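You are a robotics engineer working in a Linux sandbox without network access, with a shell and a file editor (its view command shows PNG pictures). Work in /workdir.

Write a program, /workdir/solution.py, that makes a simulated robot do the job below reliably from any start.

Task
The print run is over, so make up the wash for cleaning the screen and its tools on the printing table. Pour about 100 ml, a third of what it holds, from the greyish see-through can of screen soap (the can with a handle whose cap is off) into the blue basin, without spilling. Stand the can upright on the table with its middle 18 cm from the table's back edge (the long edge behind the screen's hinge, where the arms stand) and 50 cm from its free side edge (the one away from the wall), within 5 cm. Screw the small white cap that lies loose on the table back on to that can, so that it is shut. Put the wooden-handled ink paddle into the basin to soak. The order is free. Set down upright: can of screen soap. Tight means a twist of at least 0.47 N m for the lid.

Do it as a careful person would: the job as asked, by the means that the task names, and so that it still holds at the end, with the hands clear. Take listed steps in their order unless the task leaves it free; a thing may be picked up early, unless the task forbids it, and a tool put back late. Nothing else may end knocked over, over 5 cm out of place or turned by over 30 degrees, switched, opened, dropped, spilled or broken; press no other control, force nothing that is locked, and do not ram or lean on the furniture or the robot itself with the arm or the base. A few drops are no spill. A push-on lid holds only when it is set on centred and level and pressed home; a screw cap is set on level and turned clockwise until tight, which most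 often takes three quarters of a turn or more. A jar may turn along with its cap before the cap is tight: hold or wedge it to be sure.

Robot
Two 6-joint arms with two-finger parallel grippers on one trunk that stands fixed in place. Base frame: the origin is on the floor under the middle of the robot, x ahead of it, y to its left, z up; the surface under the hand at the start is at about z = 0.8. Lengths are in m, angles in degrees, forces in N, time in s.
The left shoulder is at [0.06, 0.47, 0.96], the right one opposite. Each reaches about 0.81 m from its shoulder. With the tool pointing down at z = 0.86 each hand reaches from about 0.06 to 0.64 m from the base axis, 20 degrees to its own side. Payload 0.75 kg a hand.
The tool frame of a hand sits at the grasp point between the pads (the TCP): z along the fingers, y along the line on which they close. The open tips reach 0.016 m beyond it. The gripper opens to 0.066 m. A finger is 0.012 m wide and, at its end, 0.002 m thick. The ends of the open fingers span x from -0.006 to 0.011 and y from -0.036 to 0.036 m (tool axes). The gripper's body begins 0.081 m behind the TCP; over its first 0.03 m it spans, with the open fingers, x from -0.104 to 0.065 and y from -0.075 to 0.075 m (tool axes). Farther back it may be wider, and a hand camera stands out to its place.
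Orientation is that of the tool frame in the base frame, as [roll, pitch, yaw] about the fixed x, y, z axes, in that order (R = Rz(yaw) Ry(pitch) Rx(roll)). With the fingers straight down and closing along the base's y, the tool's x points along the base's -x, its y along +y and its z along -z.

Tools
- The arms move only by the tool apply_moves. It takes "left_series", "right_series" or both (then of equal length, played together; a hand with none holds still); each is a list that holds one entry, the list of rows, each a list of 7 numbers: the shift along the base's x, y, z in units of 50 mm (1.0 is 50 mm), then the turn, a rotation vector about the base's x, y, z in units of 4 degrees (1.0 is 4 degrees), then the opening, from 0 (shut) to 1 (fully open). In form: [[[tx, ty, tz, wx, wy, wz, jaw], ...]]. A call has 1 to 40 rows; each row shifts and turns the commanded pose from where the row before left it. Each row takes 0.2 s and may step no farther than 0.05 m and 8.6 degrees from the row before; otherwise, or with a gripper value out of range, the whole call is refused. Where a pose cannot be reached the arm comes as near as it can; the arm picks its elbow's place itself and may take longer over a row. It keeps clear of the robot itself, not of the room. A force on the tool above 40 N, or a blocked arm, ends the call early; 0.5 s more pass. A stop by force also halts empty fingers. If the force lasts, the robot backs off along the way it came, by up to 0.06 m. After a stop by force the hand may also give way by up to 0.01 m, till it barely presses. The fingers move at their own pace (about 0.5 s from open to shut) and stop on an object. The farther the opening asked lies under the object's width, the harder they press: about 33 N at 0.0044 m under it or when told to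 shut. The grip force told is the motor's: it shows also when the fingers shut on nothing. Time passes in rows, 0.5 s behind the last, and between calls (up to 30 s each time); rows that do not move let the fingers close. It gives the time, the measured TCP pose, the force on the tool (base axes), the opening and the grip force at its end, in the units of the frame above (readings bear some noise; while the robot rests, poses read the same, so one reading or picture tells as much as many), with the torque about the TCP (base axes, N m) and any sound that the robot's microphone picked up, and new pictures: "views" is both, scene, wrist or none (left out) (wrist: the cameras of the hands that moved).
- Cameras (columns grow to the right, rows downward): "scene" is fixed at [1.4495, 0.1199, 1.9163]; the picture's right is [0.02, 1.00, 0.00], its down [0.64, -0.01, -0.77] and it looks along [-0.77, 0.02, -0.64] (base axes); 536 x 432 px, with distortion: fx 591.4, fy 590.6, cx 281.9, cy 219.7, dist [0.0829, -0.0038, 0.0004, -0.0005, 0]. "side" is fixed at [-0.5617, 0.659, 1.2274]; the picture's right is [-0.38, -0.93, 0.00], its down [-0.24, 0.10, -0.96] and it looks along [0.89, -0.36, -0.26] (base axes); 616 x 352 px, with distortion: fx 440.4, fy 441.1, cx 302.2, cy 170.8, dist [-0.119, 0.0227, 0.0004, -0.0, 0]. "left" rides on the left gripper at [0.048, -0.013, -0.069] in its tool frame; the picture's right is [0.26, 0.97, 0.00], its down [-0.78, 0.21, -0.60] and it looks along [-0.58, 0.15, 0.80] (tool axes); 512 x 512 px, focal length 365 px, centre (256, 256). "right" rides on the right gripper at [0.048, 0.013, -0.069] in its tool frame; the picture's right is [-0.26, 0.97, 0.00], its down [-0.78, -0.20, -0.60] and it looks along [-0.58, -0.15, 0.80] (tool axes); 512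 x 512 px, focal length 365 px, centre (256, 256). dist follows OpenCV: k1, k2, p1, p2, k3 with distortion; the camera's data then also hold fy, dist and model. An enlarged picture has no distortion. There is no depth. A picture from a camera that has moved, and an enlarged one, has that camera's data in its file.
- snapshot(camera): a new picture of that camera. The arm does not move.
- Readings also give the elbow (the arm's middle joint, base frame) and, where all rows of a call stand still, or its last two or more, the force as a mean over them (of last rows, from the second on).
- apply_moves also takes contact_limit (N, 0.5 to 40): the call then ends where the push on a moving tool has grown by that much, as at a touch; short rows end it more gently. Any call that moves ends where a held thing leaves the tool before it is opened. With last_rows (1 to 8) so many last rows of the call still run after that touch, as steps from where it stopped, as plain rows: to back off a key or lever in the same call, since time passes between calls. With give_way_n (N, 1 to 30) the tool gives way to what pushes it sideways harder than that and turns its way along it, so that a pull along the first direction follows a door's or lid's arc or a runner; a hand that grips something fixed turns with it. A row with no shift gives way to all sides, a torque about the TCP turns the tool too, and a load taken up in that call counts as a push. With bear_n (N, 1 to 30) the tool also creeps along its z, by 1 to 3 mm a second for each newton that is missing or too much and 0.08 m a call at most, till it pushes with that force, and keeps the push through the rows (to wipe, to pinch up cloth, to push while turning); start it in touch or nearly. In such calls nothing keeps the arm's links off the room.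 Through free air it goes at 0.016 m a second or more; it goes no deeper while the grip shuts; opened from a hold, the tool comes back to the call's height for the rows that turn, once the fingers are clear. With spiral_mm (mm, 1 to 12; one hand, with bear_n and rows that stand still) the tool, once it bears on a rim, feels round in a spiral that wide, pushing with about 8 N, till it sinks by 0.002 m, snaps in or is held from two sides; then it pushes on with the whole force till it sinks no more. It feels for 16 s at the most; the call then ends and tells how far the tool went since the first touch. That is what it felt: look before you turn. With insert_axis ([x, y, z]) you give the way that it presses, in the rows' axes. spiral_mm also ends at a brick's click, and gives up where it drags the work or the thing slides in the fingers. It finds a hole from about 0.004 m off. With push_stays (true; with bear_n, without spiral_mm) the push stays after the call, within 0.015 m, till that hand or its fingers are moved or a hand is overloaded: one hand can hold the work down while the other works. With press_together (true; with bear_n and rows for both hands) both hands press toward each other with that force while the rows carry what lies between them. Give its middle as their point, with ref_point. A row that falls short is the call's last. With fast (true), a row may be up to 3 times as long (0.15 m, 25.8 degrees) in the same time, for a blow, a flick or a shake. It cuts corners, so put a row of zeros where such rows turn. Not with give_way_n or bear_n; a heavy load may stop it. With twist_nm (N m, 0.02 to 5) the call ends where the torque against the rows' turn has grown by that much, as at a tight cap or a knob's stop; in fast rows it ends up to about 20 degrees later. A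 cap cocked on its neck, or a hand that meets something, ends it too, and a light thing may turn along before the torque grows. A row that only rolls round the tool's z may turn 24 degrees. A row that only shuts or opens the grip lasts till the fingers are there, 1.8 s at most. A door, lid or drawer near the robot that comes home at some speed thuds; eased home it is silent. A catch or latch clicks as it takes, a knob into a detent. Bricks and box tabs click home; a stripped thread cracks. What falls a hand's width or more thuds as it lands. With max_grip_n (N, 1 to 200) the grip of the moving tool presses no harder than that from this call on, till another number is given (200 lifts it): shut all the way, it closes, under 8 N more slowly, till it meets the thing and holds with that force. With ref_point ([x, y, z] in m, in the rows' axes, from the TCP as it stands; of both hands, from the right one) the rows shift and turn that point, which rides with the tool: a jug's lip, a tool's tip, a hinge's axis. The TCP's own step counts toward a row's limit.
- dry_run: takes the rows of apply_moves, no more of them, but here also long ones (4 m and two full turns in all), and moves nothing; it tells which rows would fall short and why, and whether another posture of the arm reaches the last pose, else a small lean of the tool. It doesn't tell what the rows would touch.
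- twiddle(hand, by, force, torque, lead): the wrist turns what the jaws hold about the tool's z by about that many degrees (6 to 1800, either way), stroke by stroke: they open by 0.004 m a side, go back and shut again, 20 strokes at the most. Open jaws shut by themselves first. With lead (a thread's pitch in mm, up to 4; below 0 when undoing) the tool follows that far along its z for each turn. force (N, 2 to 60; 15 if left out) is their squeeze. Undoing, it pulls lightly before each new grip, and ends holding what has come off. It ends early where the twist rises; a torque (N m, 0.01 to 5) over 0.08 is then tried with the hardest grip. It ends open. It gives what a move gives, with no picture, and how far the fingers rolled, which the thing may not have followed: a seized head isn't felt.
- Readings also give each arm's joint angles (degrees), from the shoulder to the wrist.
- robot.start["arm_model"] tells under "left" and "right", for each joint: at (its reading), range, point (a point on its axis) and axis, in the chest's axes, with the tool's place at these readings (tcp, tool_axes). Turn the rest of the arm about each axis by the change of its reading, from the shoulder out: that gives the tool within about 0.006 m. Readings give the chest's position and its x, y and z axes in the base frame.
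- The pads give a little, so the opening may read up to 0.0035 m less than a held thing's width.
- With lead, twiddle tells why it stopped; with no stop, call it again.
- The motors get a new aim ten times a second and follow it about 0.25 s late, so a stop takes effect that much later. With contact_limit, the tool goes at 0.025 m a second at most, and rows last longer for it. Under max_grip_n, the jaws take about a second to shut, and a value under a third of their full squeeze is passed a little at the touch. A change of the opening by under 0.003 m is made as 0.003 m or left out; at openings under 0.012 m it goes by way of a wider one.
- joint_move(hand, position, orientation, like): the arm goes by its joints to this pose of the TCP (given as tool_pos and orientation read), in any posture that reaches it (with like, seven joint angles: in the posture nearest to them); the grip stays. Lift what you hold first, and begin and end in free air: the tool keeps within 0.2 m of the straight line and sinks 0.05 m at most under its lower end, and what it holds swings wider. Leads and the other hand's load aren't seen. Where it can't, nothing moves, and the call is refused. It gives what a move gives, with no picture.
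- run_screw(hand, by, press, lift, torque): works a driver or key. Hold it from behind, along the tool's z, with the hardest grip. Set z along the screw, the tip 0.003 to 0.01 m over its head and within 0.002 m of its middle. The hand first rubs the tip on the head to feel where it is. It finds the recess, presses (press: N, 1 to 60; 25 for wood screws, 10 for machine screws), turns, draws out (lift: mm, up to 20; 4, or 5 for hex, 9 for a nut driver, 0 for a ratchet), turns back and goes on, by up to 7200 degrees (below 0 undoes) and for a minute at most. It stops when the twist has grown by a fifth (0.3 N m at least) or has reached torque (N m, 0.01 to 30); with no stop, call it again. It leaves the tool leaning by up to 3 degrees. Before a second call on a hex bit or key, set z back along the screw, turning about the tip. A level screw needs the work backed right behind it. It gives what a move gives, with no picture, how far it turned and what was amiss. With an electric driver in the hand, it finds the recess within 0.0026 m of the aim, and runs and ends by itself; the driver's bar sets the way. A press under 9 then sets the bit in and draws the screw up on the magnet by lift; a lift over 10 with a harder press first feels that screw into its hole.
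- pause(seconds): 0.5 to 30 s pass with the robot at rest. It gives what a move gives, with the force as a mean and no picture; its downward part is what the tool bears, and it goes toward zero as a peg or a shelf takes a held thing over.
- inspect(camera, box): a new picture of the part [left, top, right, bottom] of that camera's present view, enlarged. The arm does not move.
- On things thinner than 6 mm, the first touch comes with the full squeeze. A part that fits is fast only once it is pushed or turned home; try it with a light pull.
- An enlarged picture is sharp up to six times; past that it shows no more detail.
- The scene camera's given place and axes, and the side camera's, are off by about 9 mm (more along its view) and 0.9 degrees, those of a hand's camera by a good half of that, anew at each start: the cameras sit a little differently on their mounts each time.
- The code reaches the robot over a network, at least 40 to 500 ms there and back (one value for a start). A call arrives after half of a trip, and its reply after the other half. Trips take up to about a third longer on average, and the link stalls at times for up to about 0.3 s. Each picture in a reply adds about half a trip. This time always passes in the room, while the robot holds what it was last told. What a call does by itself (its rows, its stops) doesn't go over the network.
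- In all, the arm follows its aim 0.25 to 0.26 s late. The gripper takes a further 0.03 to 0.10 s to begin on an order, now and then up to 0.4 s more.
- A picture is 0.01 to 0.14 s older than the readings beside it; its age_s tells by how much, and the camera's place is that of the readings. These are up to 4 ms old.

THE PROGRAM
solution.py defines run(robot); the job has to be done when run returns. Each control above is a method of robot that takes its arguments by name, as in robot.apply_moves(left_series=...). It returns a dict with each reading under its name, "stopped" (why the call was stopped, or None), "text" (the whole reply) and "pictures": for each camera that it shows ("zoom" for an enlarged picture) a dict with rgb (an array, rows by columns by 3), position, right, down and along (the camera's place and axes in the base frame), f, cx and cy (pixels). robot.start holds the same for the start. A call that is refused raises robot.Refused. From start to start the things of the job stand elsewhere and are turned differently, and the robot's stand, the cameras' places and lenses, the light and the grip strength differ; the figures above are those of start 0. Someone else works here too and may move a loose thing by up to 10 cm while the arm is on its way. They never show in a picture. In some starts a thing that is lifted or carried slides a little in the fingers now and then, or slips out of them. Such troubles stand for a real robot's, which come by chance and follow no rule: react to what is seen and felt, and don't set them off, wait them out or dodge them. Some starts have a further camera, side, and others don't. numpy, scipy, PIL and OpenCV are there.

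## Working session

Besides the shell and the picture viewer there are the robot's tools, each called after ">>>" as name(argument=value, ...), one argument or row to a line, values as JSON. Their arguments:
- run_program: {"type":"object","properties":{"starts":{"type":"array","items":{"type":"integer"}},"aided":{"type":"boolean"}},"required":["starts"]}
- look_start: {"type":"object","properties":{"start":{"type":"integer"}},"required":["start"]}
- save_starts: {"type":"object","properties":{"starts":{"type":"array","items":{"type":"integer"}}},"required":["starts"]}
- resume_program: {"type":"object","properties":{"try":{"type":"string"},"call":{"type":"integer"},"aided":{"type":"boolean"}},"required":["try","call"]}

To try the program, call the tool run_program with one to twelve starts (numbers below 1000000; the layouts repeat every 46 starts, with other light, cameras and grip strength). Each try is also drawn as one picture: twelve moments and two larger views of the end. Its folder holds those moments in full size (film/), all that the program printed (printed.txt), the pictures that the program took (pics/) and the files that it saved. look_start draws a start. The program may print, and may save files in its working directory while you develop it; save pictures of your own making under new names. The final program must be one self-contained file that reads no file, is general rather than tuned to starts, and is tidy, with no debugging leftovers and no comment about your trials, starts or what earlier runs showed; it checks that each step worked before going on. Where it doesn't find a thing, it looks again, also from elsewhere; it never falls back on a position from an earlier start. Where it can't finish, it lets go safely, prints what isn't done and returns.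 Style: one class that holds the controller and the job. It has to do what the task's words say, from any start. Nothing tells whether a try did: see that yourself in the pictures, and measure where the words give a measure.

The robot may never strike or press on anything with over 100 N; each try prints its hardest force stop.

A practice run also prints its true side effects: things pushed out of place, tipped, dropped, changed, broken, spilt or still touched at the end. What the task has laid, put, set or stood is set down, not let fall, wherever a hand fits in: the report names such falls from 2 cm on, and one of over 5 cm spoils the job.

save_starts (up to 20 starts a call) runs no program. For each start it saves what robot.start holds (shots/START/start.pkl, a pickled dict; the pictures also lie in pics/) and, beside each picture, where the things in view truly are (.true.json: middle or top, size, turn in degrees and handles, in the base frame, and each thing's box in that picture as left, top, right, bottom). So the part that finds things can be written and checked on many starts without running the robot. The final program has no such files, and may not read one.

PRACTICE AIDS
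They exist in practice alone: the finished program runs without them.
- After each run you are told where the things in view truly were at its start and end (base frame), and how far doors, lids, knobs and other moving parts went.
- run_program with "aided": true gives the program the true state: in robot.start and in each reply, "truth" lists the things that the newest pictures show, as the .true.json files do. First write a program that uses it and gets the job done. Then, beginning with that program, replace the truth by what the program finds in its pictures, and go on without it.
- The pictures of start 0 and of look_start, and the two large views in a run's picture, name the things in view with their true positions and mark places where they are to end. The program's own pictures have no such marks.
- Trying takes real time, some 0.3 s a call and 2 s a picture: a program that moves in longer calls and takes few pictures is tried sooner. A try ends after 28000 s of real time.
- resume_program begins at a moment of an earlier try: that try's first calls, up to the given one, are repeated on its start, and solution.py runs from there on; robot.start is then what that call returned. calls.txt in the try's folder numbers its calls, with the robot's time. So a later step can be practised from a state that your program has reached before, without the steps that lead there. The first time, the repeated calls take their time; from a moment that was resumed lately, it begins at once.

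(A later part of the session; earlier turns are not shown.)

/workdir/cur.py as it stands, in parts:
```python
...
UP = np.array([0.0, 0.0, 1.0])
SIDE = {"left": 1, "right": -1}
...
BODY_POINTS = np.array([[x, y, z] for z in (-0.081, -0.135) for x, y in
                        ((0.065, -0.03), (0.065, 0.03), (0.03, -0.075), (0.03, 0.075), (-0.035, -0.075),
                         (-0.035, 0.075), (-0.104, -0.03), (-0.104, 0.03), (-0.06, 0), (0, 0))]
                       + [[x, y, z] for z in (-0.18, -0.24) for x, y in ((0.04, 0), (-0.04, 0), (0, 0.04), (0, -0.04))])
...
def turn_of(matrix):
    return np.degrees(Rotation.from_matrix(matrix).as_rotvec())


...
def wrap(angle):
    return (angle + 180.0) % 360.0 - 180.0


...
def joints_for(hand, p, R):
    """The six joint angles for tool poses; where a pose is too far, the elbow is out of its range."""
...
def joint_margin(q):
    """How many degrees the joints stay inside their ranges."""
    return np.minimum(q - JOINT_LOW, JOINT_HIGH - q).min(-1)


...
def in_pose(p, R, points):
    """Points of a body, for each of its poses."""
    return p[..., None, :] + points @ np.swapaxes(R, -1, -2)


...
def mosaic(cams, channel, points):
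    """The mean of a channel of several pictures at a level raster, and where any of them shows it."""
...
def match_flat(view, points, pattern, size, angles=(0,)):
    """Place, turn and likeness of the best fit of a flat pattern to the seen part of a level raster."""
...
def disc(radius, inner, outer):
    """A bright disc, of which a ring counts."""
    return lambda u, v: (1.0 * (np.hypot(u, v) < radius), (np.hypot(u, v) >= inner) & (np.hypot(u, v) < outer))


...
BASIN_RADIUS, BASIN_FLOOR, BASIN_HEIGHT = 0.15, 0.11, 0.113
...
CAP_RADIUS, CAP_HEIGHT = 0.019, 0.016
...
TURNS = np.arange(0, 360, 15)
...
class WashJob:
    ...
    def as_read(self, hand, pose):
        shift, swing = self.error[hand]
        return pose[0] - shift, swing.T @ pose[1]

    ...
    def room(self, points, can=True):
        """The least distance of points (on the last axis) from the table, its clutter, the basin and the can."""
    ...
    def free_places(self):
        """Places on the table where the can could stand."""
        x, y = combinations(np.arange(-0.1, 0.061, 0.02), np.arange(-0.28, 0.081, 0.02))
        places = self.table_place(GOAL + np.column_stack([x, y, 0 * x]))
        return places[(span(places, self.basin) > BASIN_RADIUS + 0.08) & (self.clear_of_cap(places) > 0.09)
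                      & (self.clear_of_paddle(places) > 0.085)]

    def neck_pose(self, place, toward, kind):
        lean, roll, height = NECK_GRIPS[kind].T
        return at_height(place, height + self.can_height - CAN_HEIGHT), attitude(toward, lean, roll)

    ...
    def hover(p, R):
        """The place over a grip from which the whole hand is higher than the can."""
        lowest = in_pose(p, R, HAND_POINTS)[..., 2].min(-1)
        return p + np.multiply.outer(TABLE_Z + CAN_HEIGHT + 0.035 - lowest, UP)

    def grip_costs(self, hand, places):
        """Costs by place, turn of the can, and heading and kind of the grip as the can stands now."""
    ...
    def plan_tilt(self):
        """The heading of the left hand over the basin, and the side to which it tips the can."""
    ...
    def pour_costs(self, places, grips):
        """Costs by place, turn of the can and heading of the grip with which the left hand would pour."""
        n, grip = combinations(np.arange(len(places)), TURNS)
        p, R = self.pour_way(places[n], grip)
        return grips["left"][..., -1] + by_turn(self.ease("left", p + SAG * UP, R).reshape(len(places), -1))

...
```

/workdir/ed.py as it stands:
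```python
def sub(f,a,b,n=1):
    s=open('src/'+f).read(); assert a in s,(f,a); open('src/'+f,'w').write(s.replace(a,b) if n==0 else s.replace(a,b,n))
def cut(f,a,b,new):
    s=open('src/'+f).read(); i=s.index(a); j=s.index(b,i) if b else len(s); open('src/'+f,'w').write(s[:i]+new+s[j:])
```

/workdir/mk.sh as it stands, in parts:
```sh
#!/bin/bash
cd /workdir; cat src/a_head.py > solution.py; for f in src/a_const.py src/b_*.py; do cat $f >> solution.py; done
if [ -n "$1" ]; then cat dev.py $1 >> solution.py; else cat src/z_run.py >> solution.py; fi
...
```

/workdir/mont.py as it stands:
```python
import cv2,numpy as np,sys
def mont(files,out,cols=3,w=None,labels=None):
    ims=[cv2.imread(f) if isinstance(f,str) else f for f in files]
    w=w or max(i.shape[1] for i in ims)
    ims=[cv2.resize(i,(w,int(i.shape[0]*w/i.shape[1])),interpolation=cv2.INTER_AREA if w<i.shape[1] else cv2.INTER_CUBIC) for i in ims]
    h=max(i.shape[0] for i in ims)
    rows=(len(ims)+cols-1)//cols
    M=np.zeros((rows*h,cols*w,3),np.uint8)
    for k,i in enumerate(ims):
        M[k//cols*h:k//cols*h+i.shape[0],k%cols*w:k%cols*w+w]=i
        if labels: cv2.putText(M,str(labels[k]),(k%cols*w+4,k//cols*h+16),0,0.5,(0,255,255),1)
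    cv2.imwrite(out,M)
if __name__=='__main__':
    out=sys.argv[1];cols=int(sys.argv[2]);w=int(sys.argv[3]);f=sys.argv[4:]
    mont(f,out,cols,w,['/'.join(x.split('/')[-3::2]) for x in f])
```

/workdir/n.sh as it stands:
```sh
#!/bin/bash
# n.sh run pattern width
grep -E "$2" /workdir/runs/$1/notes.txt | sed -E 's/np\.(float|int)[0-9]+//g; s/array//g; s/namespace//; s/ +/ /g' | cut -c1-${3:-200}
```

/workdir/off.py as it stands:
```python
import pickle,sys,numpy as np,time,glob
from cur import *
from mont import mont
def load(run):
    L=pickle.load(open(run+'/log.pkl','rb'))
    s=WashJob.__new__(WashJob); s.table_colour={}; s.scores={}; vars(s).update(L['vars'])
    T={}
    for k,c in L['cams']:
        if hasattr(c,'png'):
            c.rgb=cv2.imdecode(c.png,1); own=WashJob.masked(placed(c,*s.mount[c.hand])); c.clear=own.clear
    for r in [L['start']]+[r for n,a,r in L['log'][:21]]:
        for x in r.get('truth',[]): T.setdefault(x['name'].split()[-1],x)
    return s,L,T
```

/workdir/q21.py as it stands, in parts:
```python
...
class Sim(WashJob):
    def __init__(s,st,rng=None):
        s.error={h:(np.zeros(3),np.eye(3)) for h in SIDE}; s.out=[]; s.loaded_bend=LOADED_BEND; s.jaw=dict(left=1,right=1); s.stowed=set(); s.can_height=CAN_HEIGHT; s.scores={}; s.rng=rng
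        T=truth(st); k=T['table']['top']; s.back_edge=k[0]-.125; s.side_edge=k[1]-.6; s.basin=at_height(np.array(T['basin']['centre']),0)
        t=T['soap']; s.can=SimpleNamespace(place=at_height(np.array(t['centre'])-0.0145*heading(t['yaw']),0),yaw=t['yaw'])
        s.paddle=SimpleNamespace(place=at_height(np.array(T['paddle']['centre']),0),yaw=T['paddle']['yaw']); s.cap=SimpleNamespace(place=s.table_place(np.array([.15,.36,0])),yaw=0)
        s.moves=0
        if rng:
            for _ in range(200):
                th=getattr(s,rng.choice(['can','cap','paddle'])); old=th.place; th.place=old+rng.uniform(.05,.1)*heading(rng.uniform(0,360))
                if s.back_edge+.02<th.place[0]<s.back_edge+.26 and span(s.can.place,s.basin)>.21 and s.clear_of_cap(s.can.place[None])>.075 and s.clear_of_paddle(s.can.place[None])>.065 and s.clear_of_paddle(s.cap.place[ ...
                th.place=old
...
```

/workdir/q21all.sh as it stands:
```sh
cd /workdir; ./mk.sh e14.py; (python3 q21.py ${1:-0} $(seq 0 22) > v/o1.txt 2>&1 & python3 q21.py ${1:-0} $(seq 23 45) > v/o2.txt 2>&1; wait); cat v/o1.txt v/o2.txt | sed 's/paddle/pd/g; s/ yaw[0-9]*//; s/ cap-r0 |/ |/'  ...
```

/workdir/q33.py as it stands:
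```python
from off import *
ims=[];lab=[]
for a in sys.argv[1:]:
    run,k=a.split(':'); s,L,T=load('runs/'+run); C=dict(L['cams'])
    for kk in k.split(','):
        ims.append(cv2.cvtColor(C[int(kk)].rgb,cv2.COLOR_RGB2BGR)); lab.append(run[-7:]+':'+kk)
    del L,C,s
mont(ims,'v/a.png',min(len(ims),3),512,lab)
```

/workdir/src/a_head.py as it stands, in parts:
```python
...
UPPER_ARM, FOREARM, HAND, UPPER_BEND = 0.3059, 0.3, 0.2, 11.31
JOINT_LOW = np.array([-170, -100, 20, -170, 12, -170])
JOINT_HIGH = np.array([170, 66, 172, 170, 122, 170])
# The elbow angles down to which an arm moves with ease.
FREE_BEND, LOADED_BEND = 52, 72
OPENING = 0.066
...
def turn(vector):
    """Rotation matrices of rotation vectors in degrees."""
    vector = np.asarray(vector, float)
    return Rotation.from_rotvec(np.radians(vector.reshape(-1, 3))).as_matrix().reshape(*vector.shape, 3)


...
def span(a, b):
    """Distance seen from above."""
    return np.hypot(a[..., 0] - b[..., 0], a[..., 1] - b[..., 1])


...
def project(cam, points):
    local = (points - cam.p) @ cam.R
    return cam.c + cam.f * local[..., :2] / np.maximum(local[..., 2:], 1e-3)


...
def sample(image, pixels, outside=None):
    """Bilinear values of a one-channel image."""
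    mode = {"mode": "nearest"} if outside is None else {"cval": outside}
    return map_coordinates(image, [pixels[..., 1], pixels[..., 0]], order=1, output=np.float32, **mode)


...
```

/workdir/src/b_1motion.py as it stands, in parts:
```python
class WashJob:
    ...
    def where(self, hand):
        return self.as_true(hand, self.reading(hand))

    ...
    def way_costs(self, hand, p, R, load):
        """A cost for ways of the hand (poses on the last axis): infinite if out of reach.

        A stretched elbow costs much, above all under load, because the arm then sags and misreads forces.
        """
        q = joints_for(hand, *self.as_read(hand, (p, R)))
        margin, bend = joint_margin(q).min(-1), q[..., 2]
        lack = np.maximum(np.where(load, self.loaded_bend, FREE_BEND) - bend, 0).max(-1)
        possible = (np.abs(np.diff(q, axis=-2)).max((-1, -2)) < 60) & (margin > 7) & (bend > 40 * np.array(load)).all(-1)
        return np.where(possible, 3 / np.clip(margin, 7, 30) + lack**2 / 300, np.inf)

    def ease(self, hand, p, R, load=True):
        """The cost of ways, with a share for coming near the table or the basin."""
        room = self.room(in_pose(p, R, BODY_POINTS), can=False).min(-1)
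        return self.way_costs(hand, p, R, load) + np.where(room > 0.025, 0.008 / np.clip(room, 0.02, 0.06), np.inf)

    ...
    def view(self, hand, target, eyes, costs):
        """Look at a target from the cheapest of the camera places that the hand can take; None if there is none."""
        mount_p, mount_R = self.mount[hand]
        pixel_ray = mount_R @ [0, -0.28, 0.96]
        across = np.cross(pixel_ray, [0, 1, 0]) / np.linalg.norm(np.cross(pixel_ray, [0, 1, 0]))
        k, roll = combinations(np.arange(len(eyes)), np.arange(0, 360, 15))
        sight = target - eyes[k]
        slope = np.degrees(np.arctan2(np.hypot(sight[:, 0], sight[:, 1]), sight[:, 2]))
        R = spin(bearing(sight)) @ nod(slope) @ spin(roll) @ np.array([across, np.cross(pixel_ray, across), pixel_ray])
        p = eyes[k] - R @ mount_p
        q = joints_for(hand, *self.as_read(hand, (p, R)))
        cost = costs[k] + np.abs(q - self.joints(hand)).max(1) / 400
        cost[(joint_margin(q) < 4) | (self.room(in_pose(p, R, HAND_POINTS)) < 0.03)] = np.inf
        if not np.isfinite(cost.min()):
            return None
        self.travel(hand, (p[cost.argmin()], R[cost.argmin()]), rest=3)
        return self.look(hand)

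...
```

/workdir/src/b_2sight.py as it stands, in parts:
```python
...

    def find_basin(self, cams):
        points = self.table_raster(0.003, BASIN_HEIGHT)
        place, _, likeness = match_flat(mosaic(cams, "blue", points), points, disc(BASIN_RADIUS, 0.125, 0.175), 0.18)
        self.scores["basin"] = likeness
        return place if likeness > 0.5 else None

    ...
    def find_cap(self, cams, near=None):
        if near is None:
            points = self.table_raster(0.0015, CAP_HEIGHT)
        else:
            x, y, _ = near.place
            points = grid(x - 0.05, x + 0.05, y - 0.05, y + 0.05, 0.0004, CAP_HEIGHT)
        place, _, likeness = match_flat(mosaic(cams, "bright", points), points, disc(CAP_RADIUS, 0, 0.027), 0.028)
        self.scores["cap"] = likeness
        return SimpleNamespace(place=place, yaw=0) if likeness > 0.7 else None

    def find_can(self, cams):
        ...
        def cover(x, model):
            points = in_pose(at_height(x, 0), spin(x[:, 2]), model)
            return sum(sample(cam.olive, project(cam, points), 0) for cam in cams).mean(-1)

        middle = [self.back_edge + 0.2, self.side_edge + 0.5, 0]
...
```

>>> run_program(
  starts=[135,9,24,15,43,3],
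  aided=true,
)

```text
start 135: the program ran to its end; ended at 37 s after 21 calls; force stops 0; side effects: none; picture: runs/024_start135/film.png
truly, at the start (base frame, m): can of screen soap middle [0.577, -0.185, 0.881], turned 41.0 degrees; blue basin middle [0.468, 0.224, 0.856], turned -77.0 degrees; back strip of the printing table top [0.445, 0.03, 0.8], turned 90.0 degrees; ink paddle middle [0.366, -0.153, 0.806], turned 96.0 degrees
truly, at the end (base frame, m): can of screen soap middle [0.577, -0.185, 0.881], turned 41.0 degrees; blue basin middle [0.468, 0.224, 0.856], turned -77.0 degrees; back strip of the printing table top [0.445, 0.03, 0.8], turned 90.0 degrees; ink paddle middle [0.366, -0.153, 0.806], turned 96.0 degrees; lid middle [0.47, -0.21, 0.808], turned 90.0 degrees; pink squeegee middle [0.73, -0.321, 0.81], turned -74.0 degrees; roll of grey tape middle [0.622, -0.45, 0.812], turned 90.0 degrees; small squeegee middle [0.744, -0.496, 0.81], turned 152.0 degrees
         ~^^
  File "solution.py", line 1184, in pour
    grip = self.plan_pour()
  File "solution.py", line 1113, in plan_pour
    self.arrange(lambda places, grips: self.pour_costs(places, grips).min(2) + self.roomy(places))
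    ~~~~~~~~~~~~^^^^^^^^^^^^^^^^^^^^^^^^^^^^^^^^^^^^^^^^^^^^^^^^^^^^^^^^^^^^^^^^^^^^^^^^^^^^^^^^^^
  File "solution.py", line 1058, in arrange
    move = self.plan_move(wanted)
  File "solution.py", line 1582, in plan_move
    m=super().plan_move(*a); s.note('MOVE',m); return m
  File "solution.py", line 987, in plan_move
    raise Trouble("there is no way to move the can to where it is needed")
<run_path>.Trouble: there is no way to move the can to where it is needed

start 9: the program ran to its end; ended at 791 s after 424 calls; force stops 0; side effects: none; picture: runs/024_start9/film.png
truly, at the start (base frame, m): can of screen soap middle [0.501, 0.01, 0.881], turned -85.0 degrees; blue basin middle [0.429, 0.285, 0.856], turned 179.0 degrees; back strip of the printing table top [0.445, 0.13, 0.8], turned 90.0 degrees; ink paddle middle [0.4, -0.034, 0.806], turned 98.0 degrees; lid middle [0.47, -0.11, 0.808], turned 90.0 degrees
truly, at the end (base frame, m): can of screen soap middle [0.504, 0.042, 0.881], turned 84.0 degrees; blue basin middle [0.429, 0.282, 0.856], turned 180.0 degrees; back strip of the printing table top [0.445, 0.13, 0.8], turned 90.0 degrees; ink paddle middle [0.431, 0.283, 0.81], turned 90.0 degrees
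ALLDONE 96

start 24: the program ran to its end; ended at 684 s after 443 calls; force stops 0; side effects: none; picture: runs/024_start24/film.png
truly, at the start (base frame, m): can of screen soap middle [0.51, 0.005, 0.881], turned 90.0 degrees; blue basin middle [0.41, 0.275, 0.856], turned 90.0 degrees; back strip of the printing table top [0.395, 0.13, 0.8], turned 90.0 degrees; ink paddle middle [0.33, -0.033, 0.806], turned 70.0 degrees; lid middle [0.42, -0.11, 0.808], turned 90.0 degrees
truly, at the end (base frame, m): can of screen soap middle [0.456, 0.041, 0.881], turned 82.0 degrees; blue basin middle [0.412, 0.278, 0.856], turned 90.0 degrees; back strip of the printing table top [0.395, 0.13, 0.8], turned 90.0 degrees; ink paddle middle [0.411, 0.278, 0.812], turned -136.0 degrees; roll of grey tape middle [0.572, -0.35, 0.812], turned 90.0 degrees
ALLDONE 95

start 15: the program ran to its end; ended at 602 s after 300 calls; force stops 0; side effects: none; picture: runs/024_start15/film.png
truly, at the start (base frame, m): can of screen soap middle [0.52, 0.061, 0.881], turned -139.0 degrees; blue basin middle [0.416, 0.387, 0.856], turned 75.0 degrees; back strip of the printing table top [0.395, 0.18, 0.8], turned 90.0 degrees; ink paddle middle [0.33, 0.05, 0.806], turned 90.0 degrees; lid middle [0.42, -0.06, 0.808], turned 90.0 degrees
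truly, at the end (base frame, m): can of screen soap middle [0.455, 0.074, 0.881], turned 92.0 degrees; blue basin middle [0.42, 0.387, 0.856], turned 75.0 degrees; back strip of the printing table top [0.395, 0.18, 0.8], turned 90.0 degrees; ink paddle middle [0.42, 0.386, 0.81], turned -3.0 degrees
ALLDONE 103

start 43: the program ran to its end; ended at 637 s after 371 calls; force stops 0; side effects: none; picture: runs/024_start43/film.png
truly, at the start (base frame, m): can of screen soap middle [0.577, -0.185, 0.881], turned 41.0 degrees; blue basin middle [0.468, 0.224, 0.856], turned -77.0 degrees; back strip of the printing table top [0.445, 0.03, 0.8], turned 90.0 degrees; ink paddle middle [0.366, -0.153, 0.806], turned 96.0 degrees
truly, at the end (base frame, m): can of screen soap middle [0.503, -0.063, 0.881], turned 100.0 degrees; blue basin middle [0.466, 0.216, 0.856], turned -78.0 degrees; back strip of the printing table top [0.445, 0.03, 0.8], turned 90.0 degrees; ink paddle middle [0.466, 0.217, 0.81], turned 76.0 degrees
ALLDONE 107

start 3: the program ran to its end; ended at 840 s after 501 calls; force stops 0; side effects: none; picture: runs/024_start3/film.png
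truly, at the start (base frame, m): can of screen soap middle [0.491, 0.124, 0.881], turned 111.0 degrees; blue basin middle [0.48, 0.36, 0.856], turned 90.0 degrees; back strip of the printing table top [0.445, 0.18, 0.8], turned 90.0 degrees; ink paddle middle [0.38, 0.05, 0.806], turned 90.0 degrees
truly, at the end (base frame, m): can of screen soap middle [0.49, 0.071, 0.881], turned 65.0 degrees; blue basin middle [0.481, 0.362, 0.856], turned 90.0 degrees; ink paddle middle [0.479, 0.362, 0.811], turned 60.0 degrees
ALLDONE 103
```

```bash
cd /workdir; cat runs/024_*/mem.txt; for r in 9 24 15 43 3; do echo == $r; ./n.sh 024_start$r 'LOOKR|STEP|pool|twist|soaked|!|inhand|seat |REL (over|on|tight)|top None' 150 | sed -E 's/; the commanded pose.*//; s/can yaw.*//'; done; ./n.sh 024_start135 'ERR|study' 200
```

```text
239 MB 6 cpu 20 calls 38 real
365 MB 39 cpu 300 calls 826 real
390 MB 61 cpu 440 calls 970 real
402 MB 62 cpu 500 calls 1124 real
402 MB 41 cpu 360 calls 836 real
375 MB 52 cpu 420 calls 1077 real
== 9
[22 40] STEP pour
[139 244] pool 88.2 89 47.5 19 0 19 0.029
[142 251] pool 90.2 91 68.0 19 28 38 0.029
[145 258] pool 92.4 94 101.5 47 29 84 0.029
[148 265] pool 93.3 94 102.0 1 12 96 0.029
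[160 292] STEP soak_paddle
[189 351] LOOKROUND
[231 428] ! apply_moves None ['right hand out of reach, approached as far as the arm can: row 15 (row 15: the arm is stretched; short by 0.014 m and 0
[255 472] soaked (place=([0.4316, 0.2806, 0.8 ]), yaw=(91)) 0.852
[255 472] STEP cap_can
[369 680] inhand [ 0.0016 -0.0004 0.0033] [0.0027 0.0012 0.003 ] 0.7546942
[374 685] REL over lid-axis [ 1.3 -0.5 178. ] tilt 1 
[376 689] REL on lid-axis [ 1.3 0.5 171. ] tilt 1 
[376 689] seat [ 0.3968 -0.1724 0.9767]
[377 697] ! apply_moves stopped in row 14 (right hand): it sank and bears again, or is held from two sides
[378 697] REL on lid-axis [ -0.5 0.5 162. ] tilt 0 
[378 697] seat [ 0.3933 -0.1732 0.9676]
[387 726] ! apply_moves stopped in row 40 (right hand): the torque grew by the amount asked
[389 728] twist 0.5579
[390 730] twist 0.7095
[391 731] twist 0.8013
[392 731] REL tight lid-axis [ 2.3 -3.7 160. ] tilt 3 
[398 742] STEP stand_can
== 24
[21 34] STEP pour
[138 199] pool 92.3 91 66.0 36 0 36 0.0289
[141 205] pool 94.6 93 89.5 30 30 66 0.0289
[144 212] pool 96.8 95 90.0 1 30 95 0.0289
[156 238] STEP soak_paddle
[181 272] top None 0.33 yaw 241 3.9 -111.0
[181 272] LOOKROUND
[226 352] soaked (place=([0.4094, 0.2782, 0.8 ]), yaw=(224)) 0.8411
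[226 352] STEP cap_can
[277 423] top None 0.34 yaw 264 10.24 -96.0
[278 425] LOOKROUND
[299 457] top None 0.19 yaw -71.25 10.24 -96.0
[301 460] top None 0.24 yaw -71.25 10.24 -96.0
[303 463] top None 0.19 yaw -71.25 10.24 -96.0
[303 463] LOOKROUND
[386 591] inhand [0.0017 0. 0.003 ] [0.0029 0.0006 0.0022] 0.7881692
[391 595] REL over lid-axis [ -0.5 -0.6 176. ] tilt 0 
[393 599] REL on lid-axis [ -0.5 -0.6 162. ] tilt 0 
[393 599] seat [ 0.3485 -0.1907 0.968 ]
[406 628] ! apply_moves stopped in row 40 (right hand): the torque grew by the amount asked
[408 629] twist 0.5851
[409 631] twist 0.5891
[410 632] twist 0.7202
[411 633] twist 0.7568
[412 635] twist 0.8735
[413 635] REL tight lid-axis [ -1. -0.1 162. ] tilt 1 
[419 644] STEP stand_can
== 15
[22 43] STEP pour
[86 159] pool 92.7 89 44.5 16 0 16 0.0297
[89 166] pool 95.1 91 81.5 38 32 54 0.0297
[92 173] pool 96.9 93 97.5 23 24 78 0.0297
[95 180] pool 98.7 95 97.5 0 25 103 0.0297
[107 210] STEP soak_paddle
[154 307] soaked (place=([0.416 , 0.3874, 0.8 ]), yaw=(-4)) 0.7064
[154 307] STEP cap_can
[244 487] inhand [0.003 0. 0.0016] [ 0.0035 -0. 0.0019] 0.8015241
[250 495] REL over lid-axis [ 0.2 -0.8 175. ] tilt 1 
[252 500] REL on lid-axis [ 0.2 -0.8 161. ] tilt 0 
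[252 500] seat [ 0.3909 -0.1601 0.969 ]
[264 532] ! apply_moves stopped in row 38 (right hand): the torque grew by the amount asked
[266 535] twist 0.6077
[267 536] twist 0.7487
[268 538] twist 0.7487
[269 540] twist 0.7706
[270 541] twist 0.8455
[271 541] REL tight lid-axis [ 2.7 -1.5 163. ] tilt 2 
[277 553] STEP stand_can
== 43
[21 35] STEP pour
[108 164] pool 86.3 90 55.0 25 0 25 0.0283
[111 170] pool 88.5 92 75.5 22 29 47 0.0283
[114 177] pool 90.1 94 100.0 35 22 82 0.0283
[117 183] pool 92.0 95 109.5 16 25 107 0.0283
[129 209] STEP soak_paddle
[189 319] soaked (place=([0.464 , 0.2118, 0.8 ]), yaw=(77)) 0.85
[189 319] STEP cap_can
[207 350] ! apply_moves stopped in row 5 (right hand): the held thing left the tool
[212 358] LOOKROUND
[319 542] inhand [0.0015 0.0002 0.0022] [ 0.0024 -0.0002 0.0024] 0.8194773
[324 547] REL over lid-axis [ -0. -0.8 176. ] tilt 0 
[326 551] REL on lid-axis [ -0. -0.8 161. ] tilt 0 
[326 551] seat [ 0.4187 -0.2269 0.9688]
[335 577] ! apply_moves stopped in row 36 (right hand): the torque grew by the amount asked
[337 579] twist 0.5866
[338 581] twist 0.6682
[339 582] twist 0.7835
[340 584] twist 0.957
[341 584] REL tight lid-axis [ -0. 0.5 159. ] tilt 0 
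[347 596] STEP stand_can
== 3
[22 35] STEP pour
[55 86] ! apply_moves stopped in row 5 (left hand): the held thing left the tool
[60 94] LOOKROUND
[82 133] ! apply_moves None ['left hand out of reach, approached as far as the arm can: row 1 (row 1: the arm is stretched; short by 0.01 m and 6.0 de
[83 135] ! apply_moves None ['left hand out of reach, approached as far as the arm can: row 1 (row 1: the arm is stretched; short by 0.021 m and 0.0 d
[138 224] ! apply_moves stopped in row 7 (left hand): the held thing left the tool
[182 280] pool 90.5 90 46.5 18 0 18 0.0286
[185 286] pool 93.0 92 75.0 28 33 46 0.0286
[188 292] pool 95.0 94 99.0 34 28 80 0.0286
[191 299] pool 96.7 96 102.0 5 22 103 0.0286
[203 326] STEP soak_paddle
[253 414] soaked (place=([0.479, 0.357, 0.8 ]), yaw=(62)) 0.8003
[253 414] STEP cap_can
[312 521] ! apply_moves stopped in row 4 (left hand): the held thing left the tool
[317 529] LOOKROUND
[372 623] ! apply_moves stopped in row 5 (right hand): the held thing left the tool
[377 629] LOOKROUND
[446 742] inhand [0.0038 0. 0.0018] [0.0033 0.0013 0.0013] 0.8213219
[457 753] REL over lid-axis [ -0.2 -1.6 173. ] tilt 0 
[459 757] REL on lid-axis [ -0.2 -0.6 162. ] tilt 0 
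[459 757] seat [ 0.3996 -0.1828 0.9692]
[468 784] ! apply_moves stopped in row 39 (right hand): the torque grew by the amount asked
[470 786] twist 0.6047
[471 788] twist 0.7535
[472 789] twist 0.826
[473 789] REL tight lid-axis [ -0.5 -2.9 160. ] tilt 2 
[479 799] STEP stand_can
[21 36] study (place=([ 0.563 , -0.1981, 0.8 ]), yaw=(42)) 7.1567
[21 36] ERR basin [-3 -5] can (([-3, -4]), 1) at [ 0.5661 -0.1945 0.8 ] 41.0 tilt 0 pad (([-3, -4]), 0) cap [-3 -3]
```

```bash
cd /workdir && cat > q38.py <<'EOF'
from off import *
s,L,T=load('runs/024_start135'); print(s.can,s.cap,s.paddle,s.basin,s.back_edge,s.side_edge,{h:np.round(turn_of(s.error[h][1]),1) for h in SIDE})
places=np.vstack([s.can.place,s.free_places()]); grips={h:s.grip_costs(h,places) for h in SIDE}; print(len(places))
for h in SIDE:
    g=grips[h][0,0]; print(h,[(int(TURNS[j]),int(k),round(float(g[j,k]),1)) for j,k in zip(*np.nonzero(np.isfinite(g)))])
print(s.plan_tilt())
c=s.pour_costs(places,grips).min(2); print(np.isfinite(c).sum(),c.min(),[(np.round(places[n,:2],2),int(wrap(TURNS[k]+s.can.yaw)),round(float(c[n,k]),1)) for n,k in zip(*np.nonzero(np.isfinite(c)))][:20])
for y in np.unique(places[1:,1]): print('%.2f'%y,np.round(places[1:][places[1:,1]==y][:,0],2))
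EOF
python3 q38.py | sed 's/array//g'| cut -c1-700; ./n.sh 024_start43 'MOVE' 200 | head -4
```

```text
namespace(place=([ 0.563 , -0.1981,  0.8   ]), yaw=np.int64(42)) namespace(place=([ 0.4665, -0.213 ,  0.8   ]), yaw=0) namespace(place=([ 0.363 , -0.1572,  0.8   ]), yaw=np.int64(96)) [0.465 0.219 0.8  ] 0.31600000000000017 -0.5719999999999998 {'left': ([-1.8,  4.2,  4.3]), 'right': ([-1.2, -0.5,  1. ])}
75
left []
right [(0, 1, 2.7), (0, 2, 2.7), (0, 3, 0.2), (0, 4, 0.3), (0, 5, 0.2), (15, 1, 2.0), (15, 3, 0.3), (15, 5, 0.5), (30, 1, 1.8), (45, 1, 2.0), (45, 2, 2.2), (45, 3, 0.3), (45, 4, 0.5), (45, 5, 0.4), (60, 1, 2.7), (60, 2, 2.7), (60, 3, 0.2), (60, 4, 0.3), (60, 5, 0.2), (75, 3, 0.4), (75, 4, 0.2), (75, 5, 0.2), (90, 3, 1.8), (90, 4, 0.4), (90, 5, 0.3), (345, 3, 0.4), (345, 4, 0.2), (345, 5, 0.2)]
(np.float64(-67.5), np.int64(-1))
0 inf []
-0.35 [0.4  0.42 0.44 0.46 0.48 0.5  0.52 0.54 0.56]
-0.33 [0.44 0.46 0.48 0.5  0.52 0.54 0.56]
-0.31 [0.46 0.48 0.5  0.52 0.54 0.56]
-0.29 [0.52 0.54 0.56]
-0.27 [0.54 0.56]
-0.25 [0.56]
-0.23 [0.56]
-0.19 [0.56]
-0.17 [0.56]
-0.15 [0.54 0.56]
-0.13 [0.52 0.54 0.56]
-0.11 [0.46 0.48 0.5  0.52 0.54 0.56]
-0.09 [0.46 0.48 0.5  0.52 0.54 0.56]
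-0.07 [0.46 0.48 0.5  0.52 0.54 0.56]
-0.05 [0.46 0.48 0.5  0.52 0.54 0.56]
-0.03 [0.44 0.46 0.48 0.5  0.52 0.54 0.56]
-0.01 [0.44 0.46 0.48 0.5  0.52 0.54 0.56]
[21 35] MOVE ('right', (0), (5), ([ 0.458, -0.118, 0.8 ]), (-30))
[43 68] MOVE ('right', (15), (5), ([ 0.458, -0.118, 0.8 ]), (-30))
[67 102] MOVE None
[129 209] MOVE ('right', (345), (4), ([ 0.558, -0.238, 0.8 ]), (0))
```

```bash
cd /workdir && ./n.sh 024_start24 '' 170 | awk -F'[][ ]' '$2>=170 && $2<=181 || $2>=270 && $2<=278 || $2>=297 && $2<=303|| $2>=322 && $2<=326' | grep -v -E 'look (l|r)'; ./n.sh 024_start9 '' 170 | awk -F'[][ ]' '$2>=180 && $2<=189'; python3 q33.py 024_start24:181,277,299,301,303 024_start9:186
```

```text
[171 260] TAKE True right p [ 0.4974 -0.0716 0.9583] lag [ -1.2 -4.7 -19.6] [-2.8 1.9 -0.5] F [7.0, 6.2, -0.3] T [0.0, -0.2, -0.08] w 0.0324 32.1 q [ 38 26 81 21 37 147]
[178 269] letgo right p [ 0.5101 -0.1284 0.9799] lag [ 0.9 -6.1 1.2] [-1.5 0. -0.4] F [0.6, -0.4, 3.3] T [-0.22, 0.29, 0.18] w 0.0322 32.3 q [ 29 25 79 33 52 121]
[181 272] top None 0.33 yaw 241 3.9 -111.0
[181 272] LOOKROUND
[272 413] letgo right p [ 0.3864 -0.3852 0.8195] lag [-5.2 -5.5 6.6] [-0.6 -0.3 -0.2] F [-7.1, -2.1, 5.7] T [0.04, 0.36, 0.0] w 0.0363 31.5 q [ 10 13 124 10 42 94]
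[275 419] MOVE ('right', (90), (3), ([ 0.35 , -0.186, 0.8 ]), (30))
[277 423] top None 0.34 yaw 264 10.24 -96.0
[277 423] letgo right p [0.3554 0.0157 1.009 ] lag [-0.4 -7.6 -2.6] [-1.5 -0.2 -0.5] F [-8.8, -12.9, -2.4] T [-0.25, 0.09, 0.1] w 0.066 0.0 q [ 52 22 78 27 51 132]
[278 425] TAKE False right p [0.3556 0.016 1.0094] lag [-0.2 -7.3 -2.2] [-1.4 -0.3 -0.5] F [-7.8, -11.1, -2.1] T [-0.22, 0.11, 0.13] w 0.066 0.1 q [ 52 22 77 27 51 132]
[278 425] LOOKROUND
[299 457] top None 0.19 yaw -71.25 10.24 -96.0
[301 460] top None 0.24 yaw -71.25 10.24 -96.0
[303 463] top None 0.19 yaw -71.25 10.24 -96.0
[303 463] ERR basin [-2 2] can None at [0.3565 0.0254 0.8 ] -96.0 tilt 0 pad None cap [-442 -903]
[303 463] LOOKROUND
[324 495] top [0.3555 0.0256 0.9615] 0.4 yaw 82.375 6.3 -96.0
[324 495] study (place=([0.3555, 0.0256, 0.8 ]), yaw=(264)) 5.743
[324 495] ERR basin [-2 -1] can (([-1, 0]), 0) at [0.3565 0.0254 0.8 ] -96.0 tilt 0 pad None cap [-1 3]
[324 495] MOVE ('right', (90), (3), ([ 0.35 , -0.186, 0.8 ]), (30))
[182 332] look right 320 [ 2.9 -14.3 -10.9] [-0.6 3.3 -1.1]
[182 332] top [ 0.5606 -0.1285 0.9625] 0.56 yaw 318 9.85 -42.0
[182 332] MOVE None
[185 343] look left 238 [2.6 3.7 0.7] [-1.8 3.9 4.7]
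[185 343] sight paddle (place=([ 0.398 , -0.0302, 0.8 ]), yaw=(98)) 0.7643
[187 346] look left 85 [2.8 3.6 1.8] [-1.6 4.1 4.6]
[187 346] sight paddle (place=([0.416 , 0.0178, 0.8 ]), yaw=(97)) 0.6669
[187 346] letgo left p [ 0.3948 -0.0187 0.8689] lag [-3.5 7.4 -5.6] [ 0.8 1.5 -0.2] F [-10.9, 15.0, 1.6] T [0.36, 0.23, -0.17] w 0.066 0.0 q [-52 38 75 -19 43 47]
[189 351] LOOKROUNDTraceback (most recent call last):
  File "/workdir/q33.py", line 6, in <module>
    ims.append(cv2.cvtColor(C[int(kk)].rgb,cv2.COLOR_RGB2BGR)); lab.append(run[-7:]+':'+kk)
                            ~^^^^^^^^^
KeyError: 186
```

View /workdir/v/a.png

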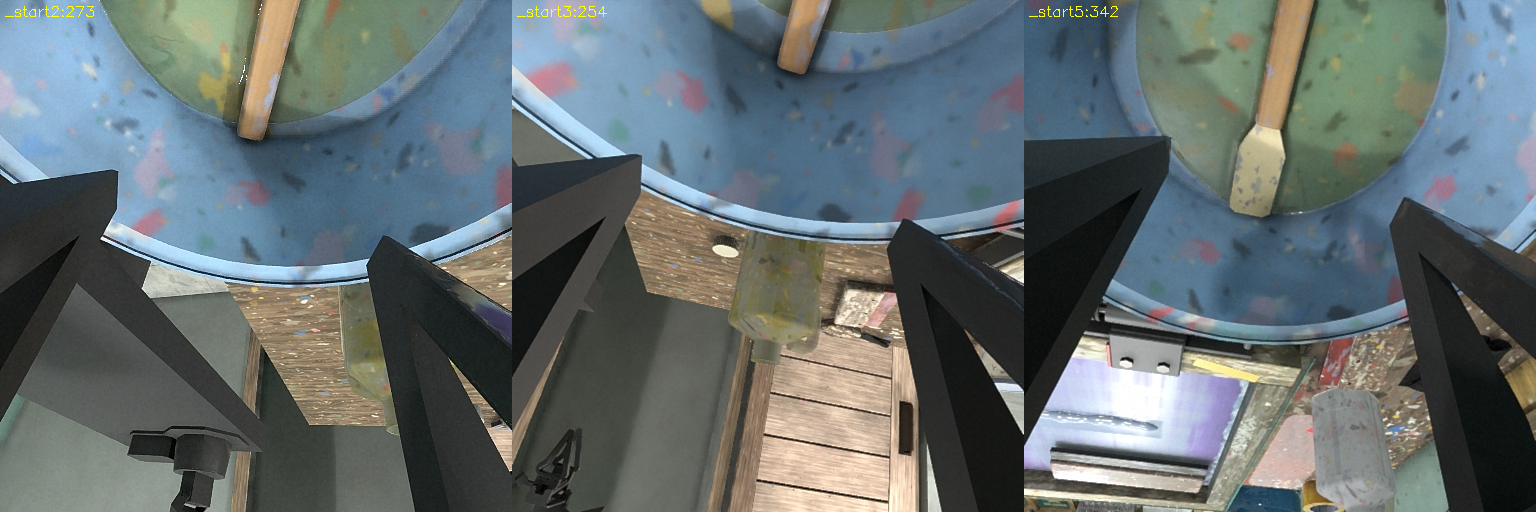

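```bash
cd /workdir && python3 q33.py 024_start24:181,277,299,301,324 024_start9:187; ./n.sh 024_start9 'ERR' 170 | head -4
```

```text
[22 40] ERR basin [-1 -2] can (([0, 0]), -2) at [0.4997 0.0244 0.8 ] -85.0 tilt 0 pad (([-1, 0]), 0) cap [-1 0]
[160 292] ERR basin [-1 -2] can (([-1, 0]), 0) at [ 0.5389 -0.0517 0.8 ] -40.0 tilt 0 pad (([-1, 0]), 0) cap [-1 0]
[209 388] ERR basin [-1 -2] can (([-1, 1]), 0) at [ 0.5622 -0.1293 0.8 ] -42.0 tilt 0 pad (([-2, -1]), 0) cap [-1 0]
[255 472] ERR basin [-1 1] can (([-1, 1]), 0) at [ 0.5622 -0.1293 0.8 ] -42.0 tilt 0 pad None cap [-1 0]
```

View /workdir/v/a.png

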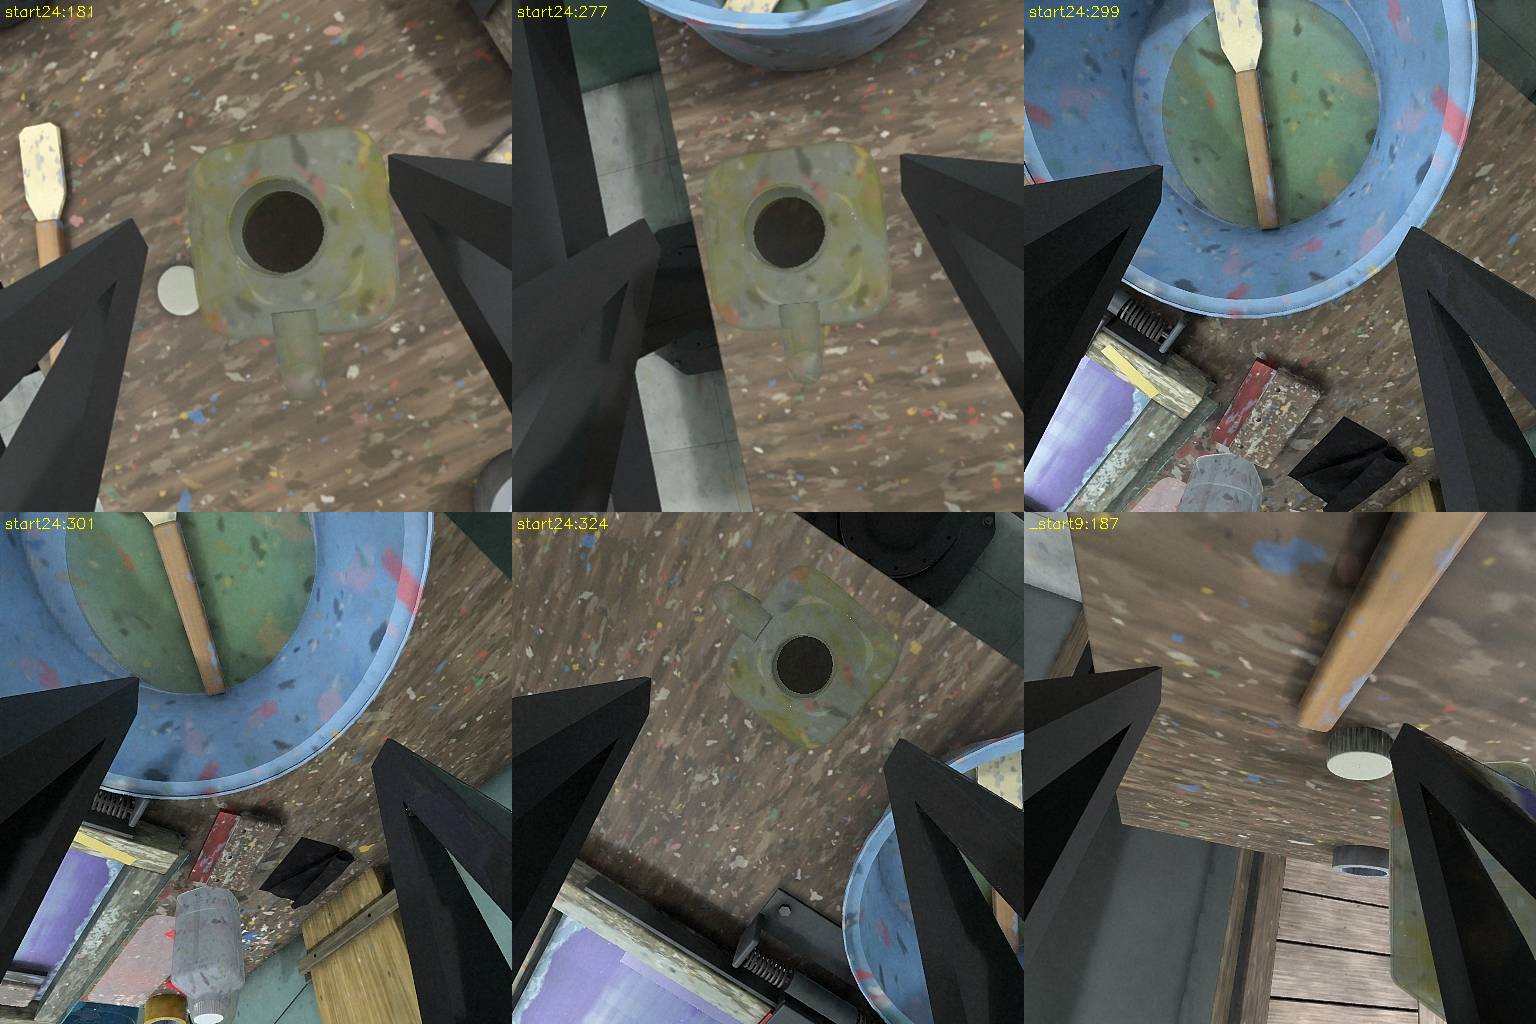

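```bash
cd /workdir && cat > q38.py <<'EOF'
from off import *
s,L,T=load('runs/024_start135')
for P in ([.456,-.112],[.456,-.07],[.436,-.03],[.416,-.03],[.396,-.03],[.396,-.07],[.496,-.01]):
  P=np.r_[P,.8]; print(P)
  for kind in(4,5):
    o=''
    for t in(-30,-45,-60,-75,-90):
        p,R=s.neck_pose(P,t,kind); way=np.stack([p,p+.075*UP,s.hover(p,R)]); Rs=np.stack([R]*3)
        q=joints_for('left',*s.as_read('left',(way,Rs))); room=s.room(in_pose(way,Rs,BODY_POINTS),can=False)
        o+=' | %d: el %s m %d room %d'%(t,np.round(q[:,2]).astype(int),joint_margin(q).min(),room.min()*1e3)
    print('  ',kind,o)
EOF
python3 q38.py
```

```text
[ 0.456 -0.112  0.8  ]
   4  | -30: el [58 48 46] m 19 room 74 | -45: el [64 56 53] m 3 room 66 | -60: el [63 55 52] m 3 room 32 | -75: el [56 46 43] m 19 room 21 | -90: el [38 12 12] m -8 room 21
   5  | -30: el [68 63 58] m 17 room 62 | -45: el [74 70 64] m -1 room 42 | -60: el [73 69 64] m -2 room 40 | -75: el [66 61 55] m 17 room 22 | -90: el [50 43 33] m 12 room 24
[ 0.456 -0.07   0.8  ]
   4  | -30: el [73 66 64] m 14 room 54 | -45: el [77 70 68] m -1 room 33 | -60: el [76 69 67] m 0 room 21 | -75: el [69 61 59] m 18 room 13 | -90: el [56 46 42] m 20 room 18
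   5  | -30: el [81 77 73] m 15 room 36 | -45: el [86 82 77] m -4 room 28 | -60: el [85 80 76] m 0 room 0 | -75: el [78 73 68] m 20 room -19 | -90: el [64 59 52] m 19 room -16
[ 0.436 -0.03   0.8  ]
   4  | -30: el [88 81 79] m 13 room 51 | -45: el [91 85 83] m -4 room 19 | -60: el [90 83 82] m -1 room -5 | -75: el [84 77 75] m 16 room -5 | -90: el [73 65 63] m 29 room -5
   5  | -30: el [95 91 87] m 15 room 28 | -45: el [99 95 91] m -3 room 16 | -60: el [97 93 89] m 2 room -22 | -75: el [91 87 82] m 21 room -24 | -90: el [79 75 69] m 27 room -24
[ 0.416 -0.03   0.8  ]
   4  | -30: el [90 84 82] m 15 room 54 | -45: el [94 88 86] m -2 room 31 | -60: el [94 87 85] m -3 room 3 | -75: el [88 82 80] m 14 room -5 | -90: el [78 71 69] m 32 room -5
   5  | -30: el [97 94 89] m 17 room 28 | -45: el [102  98  94] m 0 room 28 | -60: el [101  97  92] m 0 room -8 | -75: el [95 91 86] m 20 room -24 | -90: el [84 80 75] m 29 room -24
[ 0.396 -0.03   0.8  ]
   4  | -30: el [93 87 85] m 16 room 54 | -45: el [97 91 89] m 0 room 44 | -60: el [97 90 89] m -5 room 15 | -75: el [92 86 84] m 12 room -5 | -90: el [83 76 74] m 30 room -5
   5  | -30: el [100  96  92] m 20 room 28 | -45: el [104 101  96] m 1 room 28 | -60: el [104 100  96] m 0 room 6 | -75: el [99 95 90] m 18 room -24 | -90: el [89 85 80] m 32 room -24
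[ 0.396 -0.07   0.8  ]
   4  | -30: el [82 75 73] m 19 room 55 | -45: el [87 81 79] m 1 room 54 | -60: el [88 81 79] m -6 room 30 | -75: el [83 76 74] m 11 room 21 | -90: el [74 66 64] m 29 room 21
   5  | -30: el [89 85 81] m 21 room 28 | -45: el [95 91 87] m 2 room 40 | -60: el [95 91 87] m -4 room 32 | -75: el [91 86 82] m 15 room 2 | -90: el [80 76 70] m 27 room -12
[ 0.496 -0.01   0.8  ]
   4  | -30: el [83 76 74] m 6 room 4 | -45: el [85 78 76] m -9 room -5 | -60: el [82 75 73] m 5 room -5 | -75: el [73 66 64] m 23 room -5 | -90: el [59 50 46] m 21 room -5
   5  | -30: el [90 87 82] m 8 room 3 | -45: el [92 89 84] m -8 room -24 | -60: el [89 85 81] m 8 room -26 | -75: el [81 76 71] m 27 room -25 | -90: el [66 60 54] m 20 room -26
```

```bash
cd /workdir && cat > /tmp/ed6.py <<'EOF'
from ed import *
sub('a_head.py','JOINT_LOW = np.array([-170, -100, 20, -170, 12, -170])','JOINT_LOW = np.array([-170, -100, 20, -170, 3, -170])')
sub('a_head.py','''# The elbow angles down to which an arm moves with ease.
FREE_BEND, LOADED_BEND = 52, 72''','''# The angles of the elbow, without and with load, and of the wrist down to which an arm moves with ease.
FREE_BEND, LOADED_BEND, WRIST_BEND = 52, 72, 21''')
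sub('b_1motion.py','''        possible = (''','''        straight = np.maximum(WRIST_BEND - q[..., 4], 0).max(-1)
        possible = (''')
sub('b_1motion.py','+ lack**2 / 300, np.inf)','+ lack**2 / 300 + straight**2 / 40, np.inf)')
sub('b_1motion.py','np.where(room > 0.025, 0.008 / np.clip(room, 0.02, 0.06), np.inf)','np.interp(room, [0.016, 0.025, 0.035, 0.06], [4, 0.4, 0.23, 0.13], np.inf)')
sub('b_1motion.py','cost[(joint_margin(q) < 4) | (','cost[(joint_margin(q) < 4) | (q[:, 4] < WRIST_BEND - 5) | (')
sub('b_2sight.py','''            return sum(sample(cam.olive, project(cam, points), 0) for cam in cams).mean(-1)
''','''            return sum(sample(cam.olive, project(cam, points), 0) for cam in cams).mean(-1) * self.beside_basin(x)
''')
sub('b_2sight.py','''    def find_basin(self, cams):''','''    def beside_basin(self, places):
        return self.basin is None or span(places, self.basin) > BASIN_RADIUS - 0.02

    def find_basin(self, cams):''')
sub('b_2sight.py','''        place, _, likeness = match_flat(mosaic(cams, "bright", points), points, disc(CAP_RADIUS, 0, 0.027), 0.028)''',
'''        bright, seen = mosaic(cams, "bright", points)
        place, _, likeness = match_flat((bright, seen & self.beside_basin(points)), points, disc(CAP_RADIUS, 0, 0.027), 0.028)''')
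EOF
PYTHONPATH=. python3 /tmp/ed6.py; python3 - <<'EOF'
s=open('/workdir/q21.py').read()
s=s.replace("        s.moves=0\n","""        s.moves=0
        if rng:
            s.error={h:(rng.normal(0,.006,3),turn(rng.normal(0,2.7,3))) for h in SIDE}; s.back_edge+=rng.normal(0,.003); s.side_edge+=rng.normal(0,.003); s.basin=s.basin+np.r_[rng.normal(0,.003,2),0]
""").replace("        if rng:\n            for _ in range(200):","        if rng and rng.random()<.6:\n            for _ in range(200):")
open('/workdir/q21.py','w').write(s)
EOF
for i in 1 2 3 4; do ./q21all.sh $i; done
```

```text
2.347826086956522 330.6953125
2.5869565217391304 325.33203125
2.369565217391304 293.51171875
2.5869565217391304 304.1171875
2.4782608695652173 300.3984375
2.608695652173913 323.00390625
2.369565217391304 316.46484375
2.608695652173913 302.71875
```

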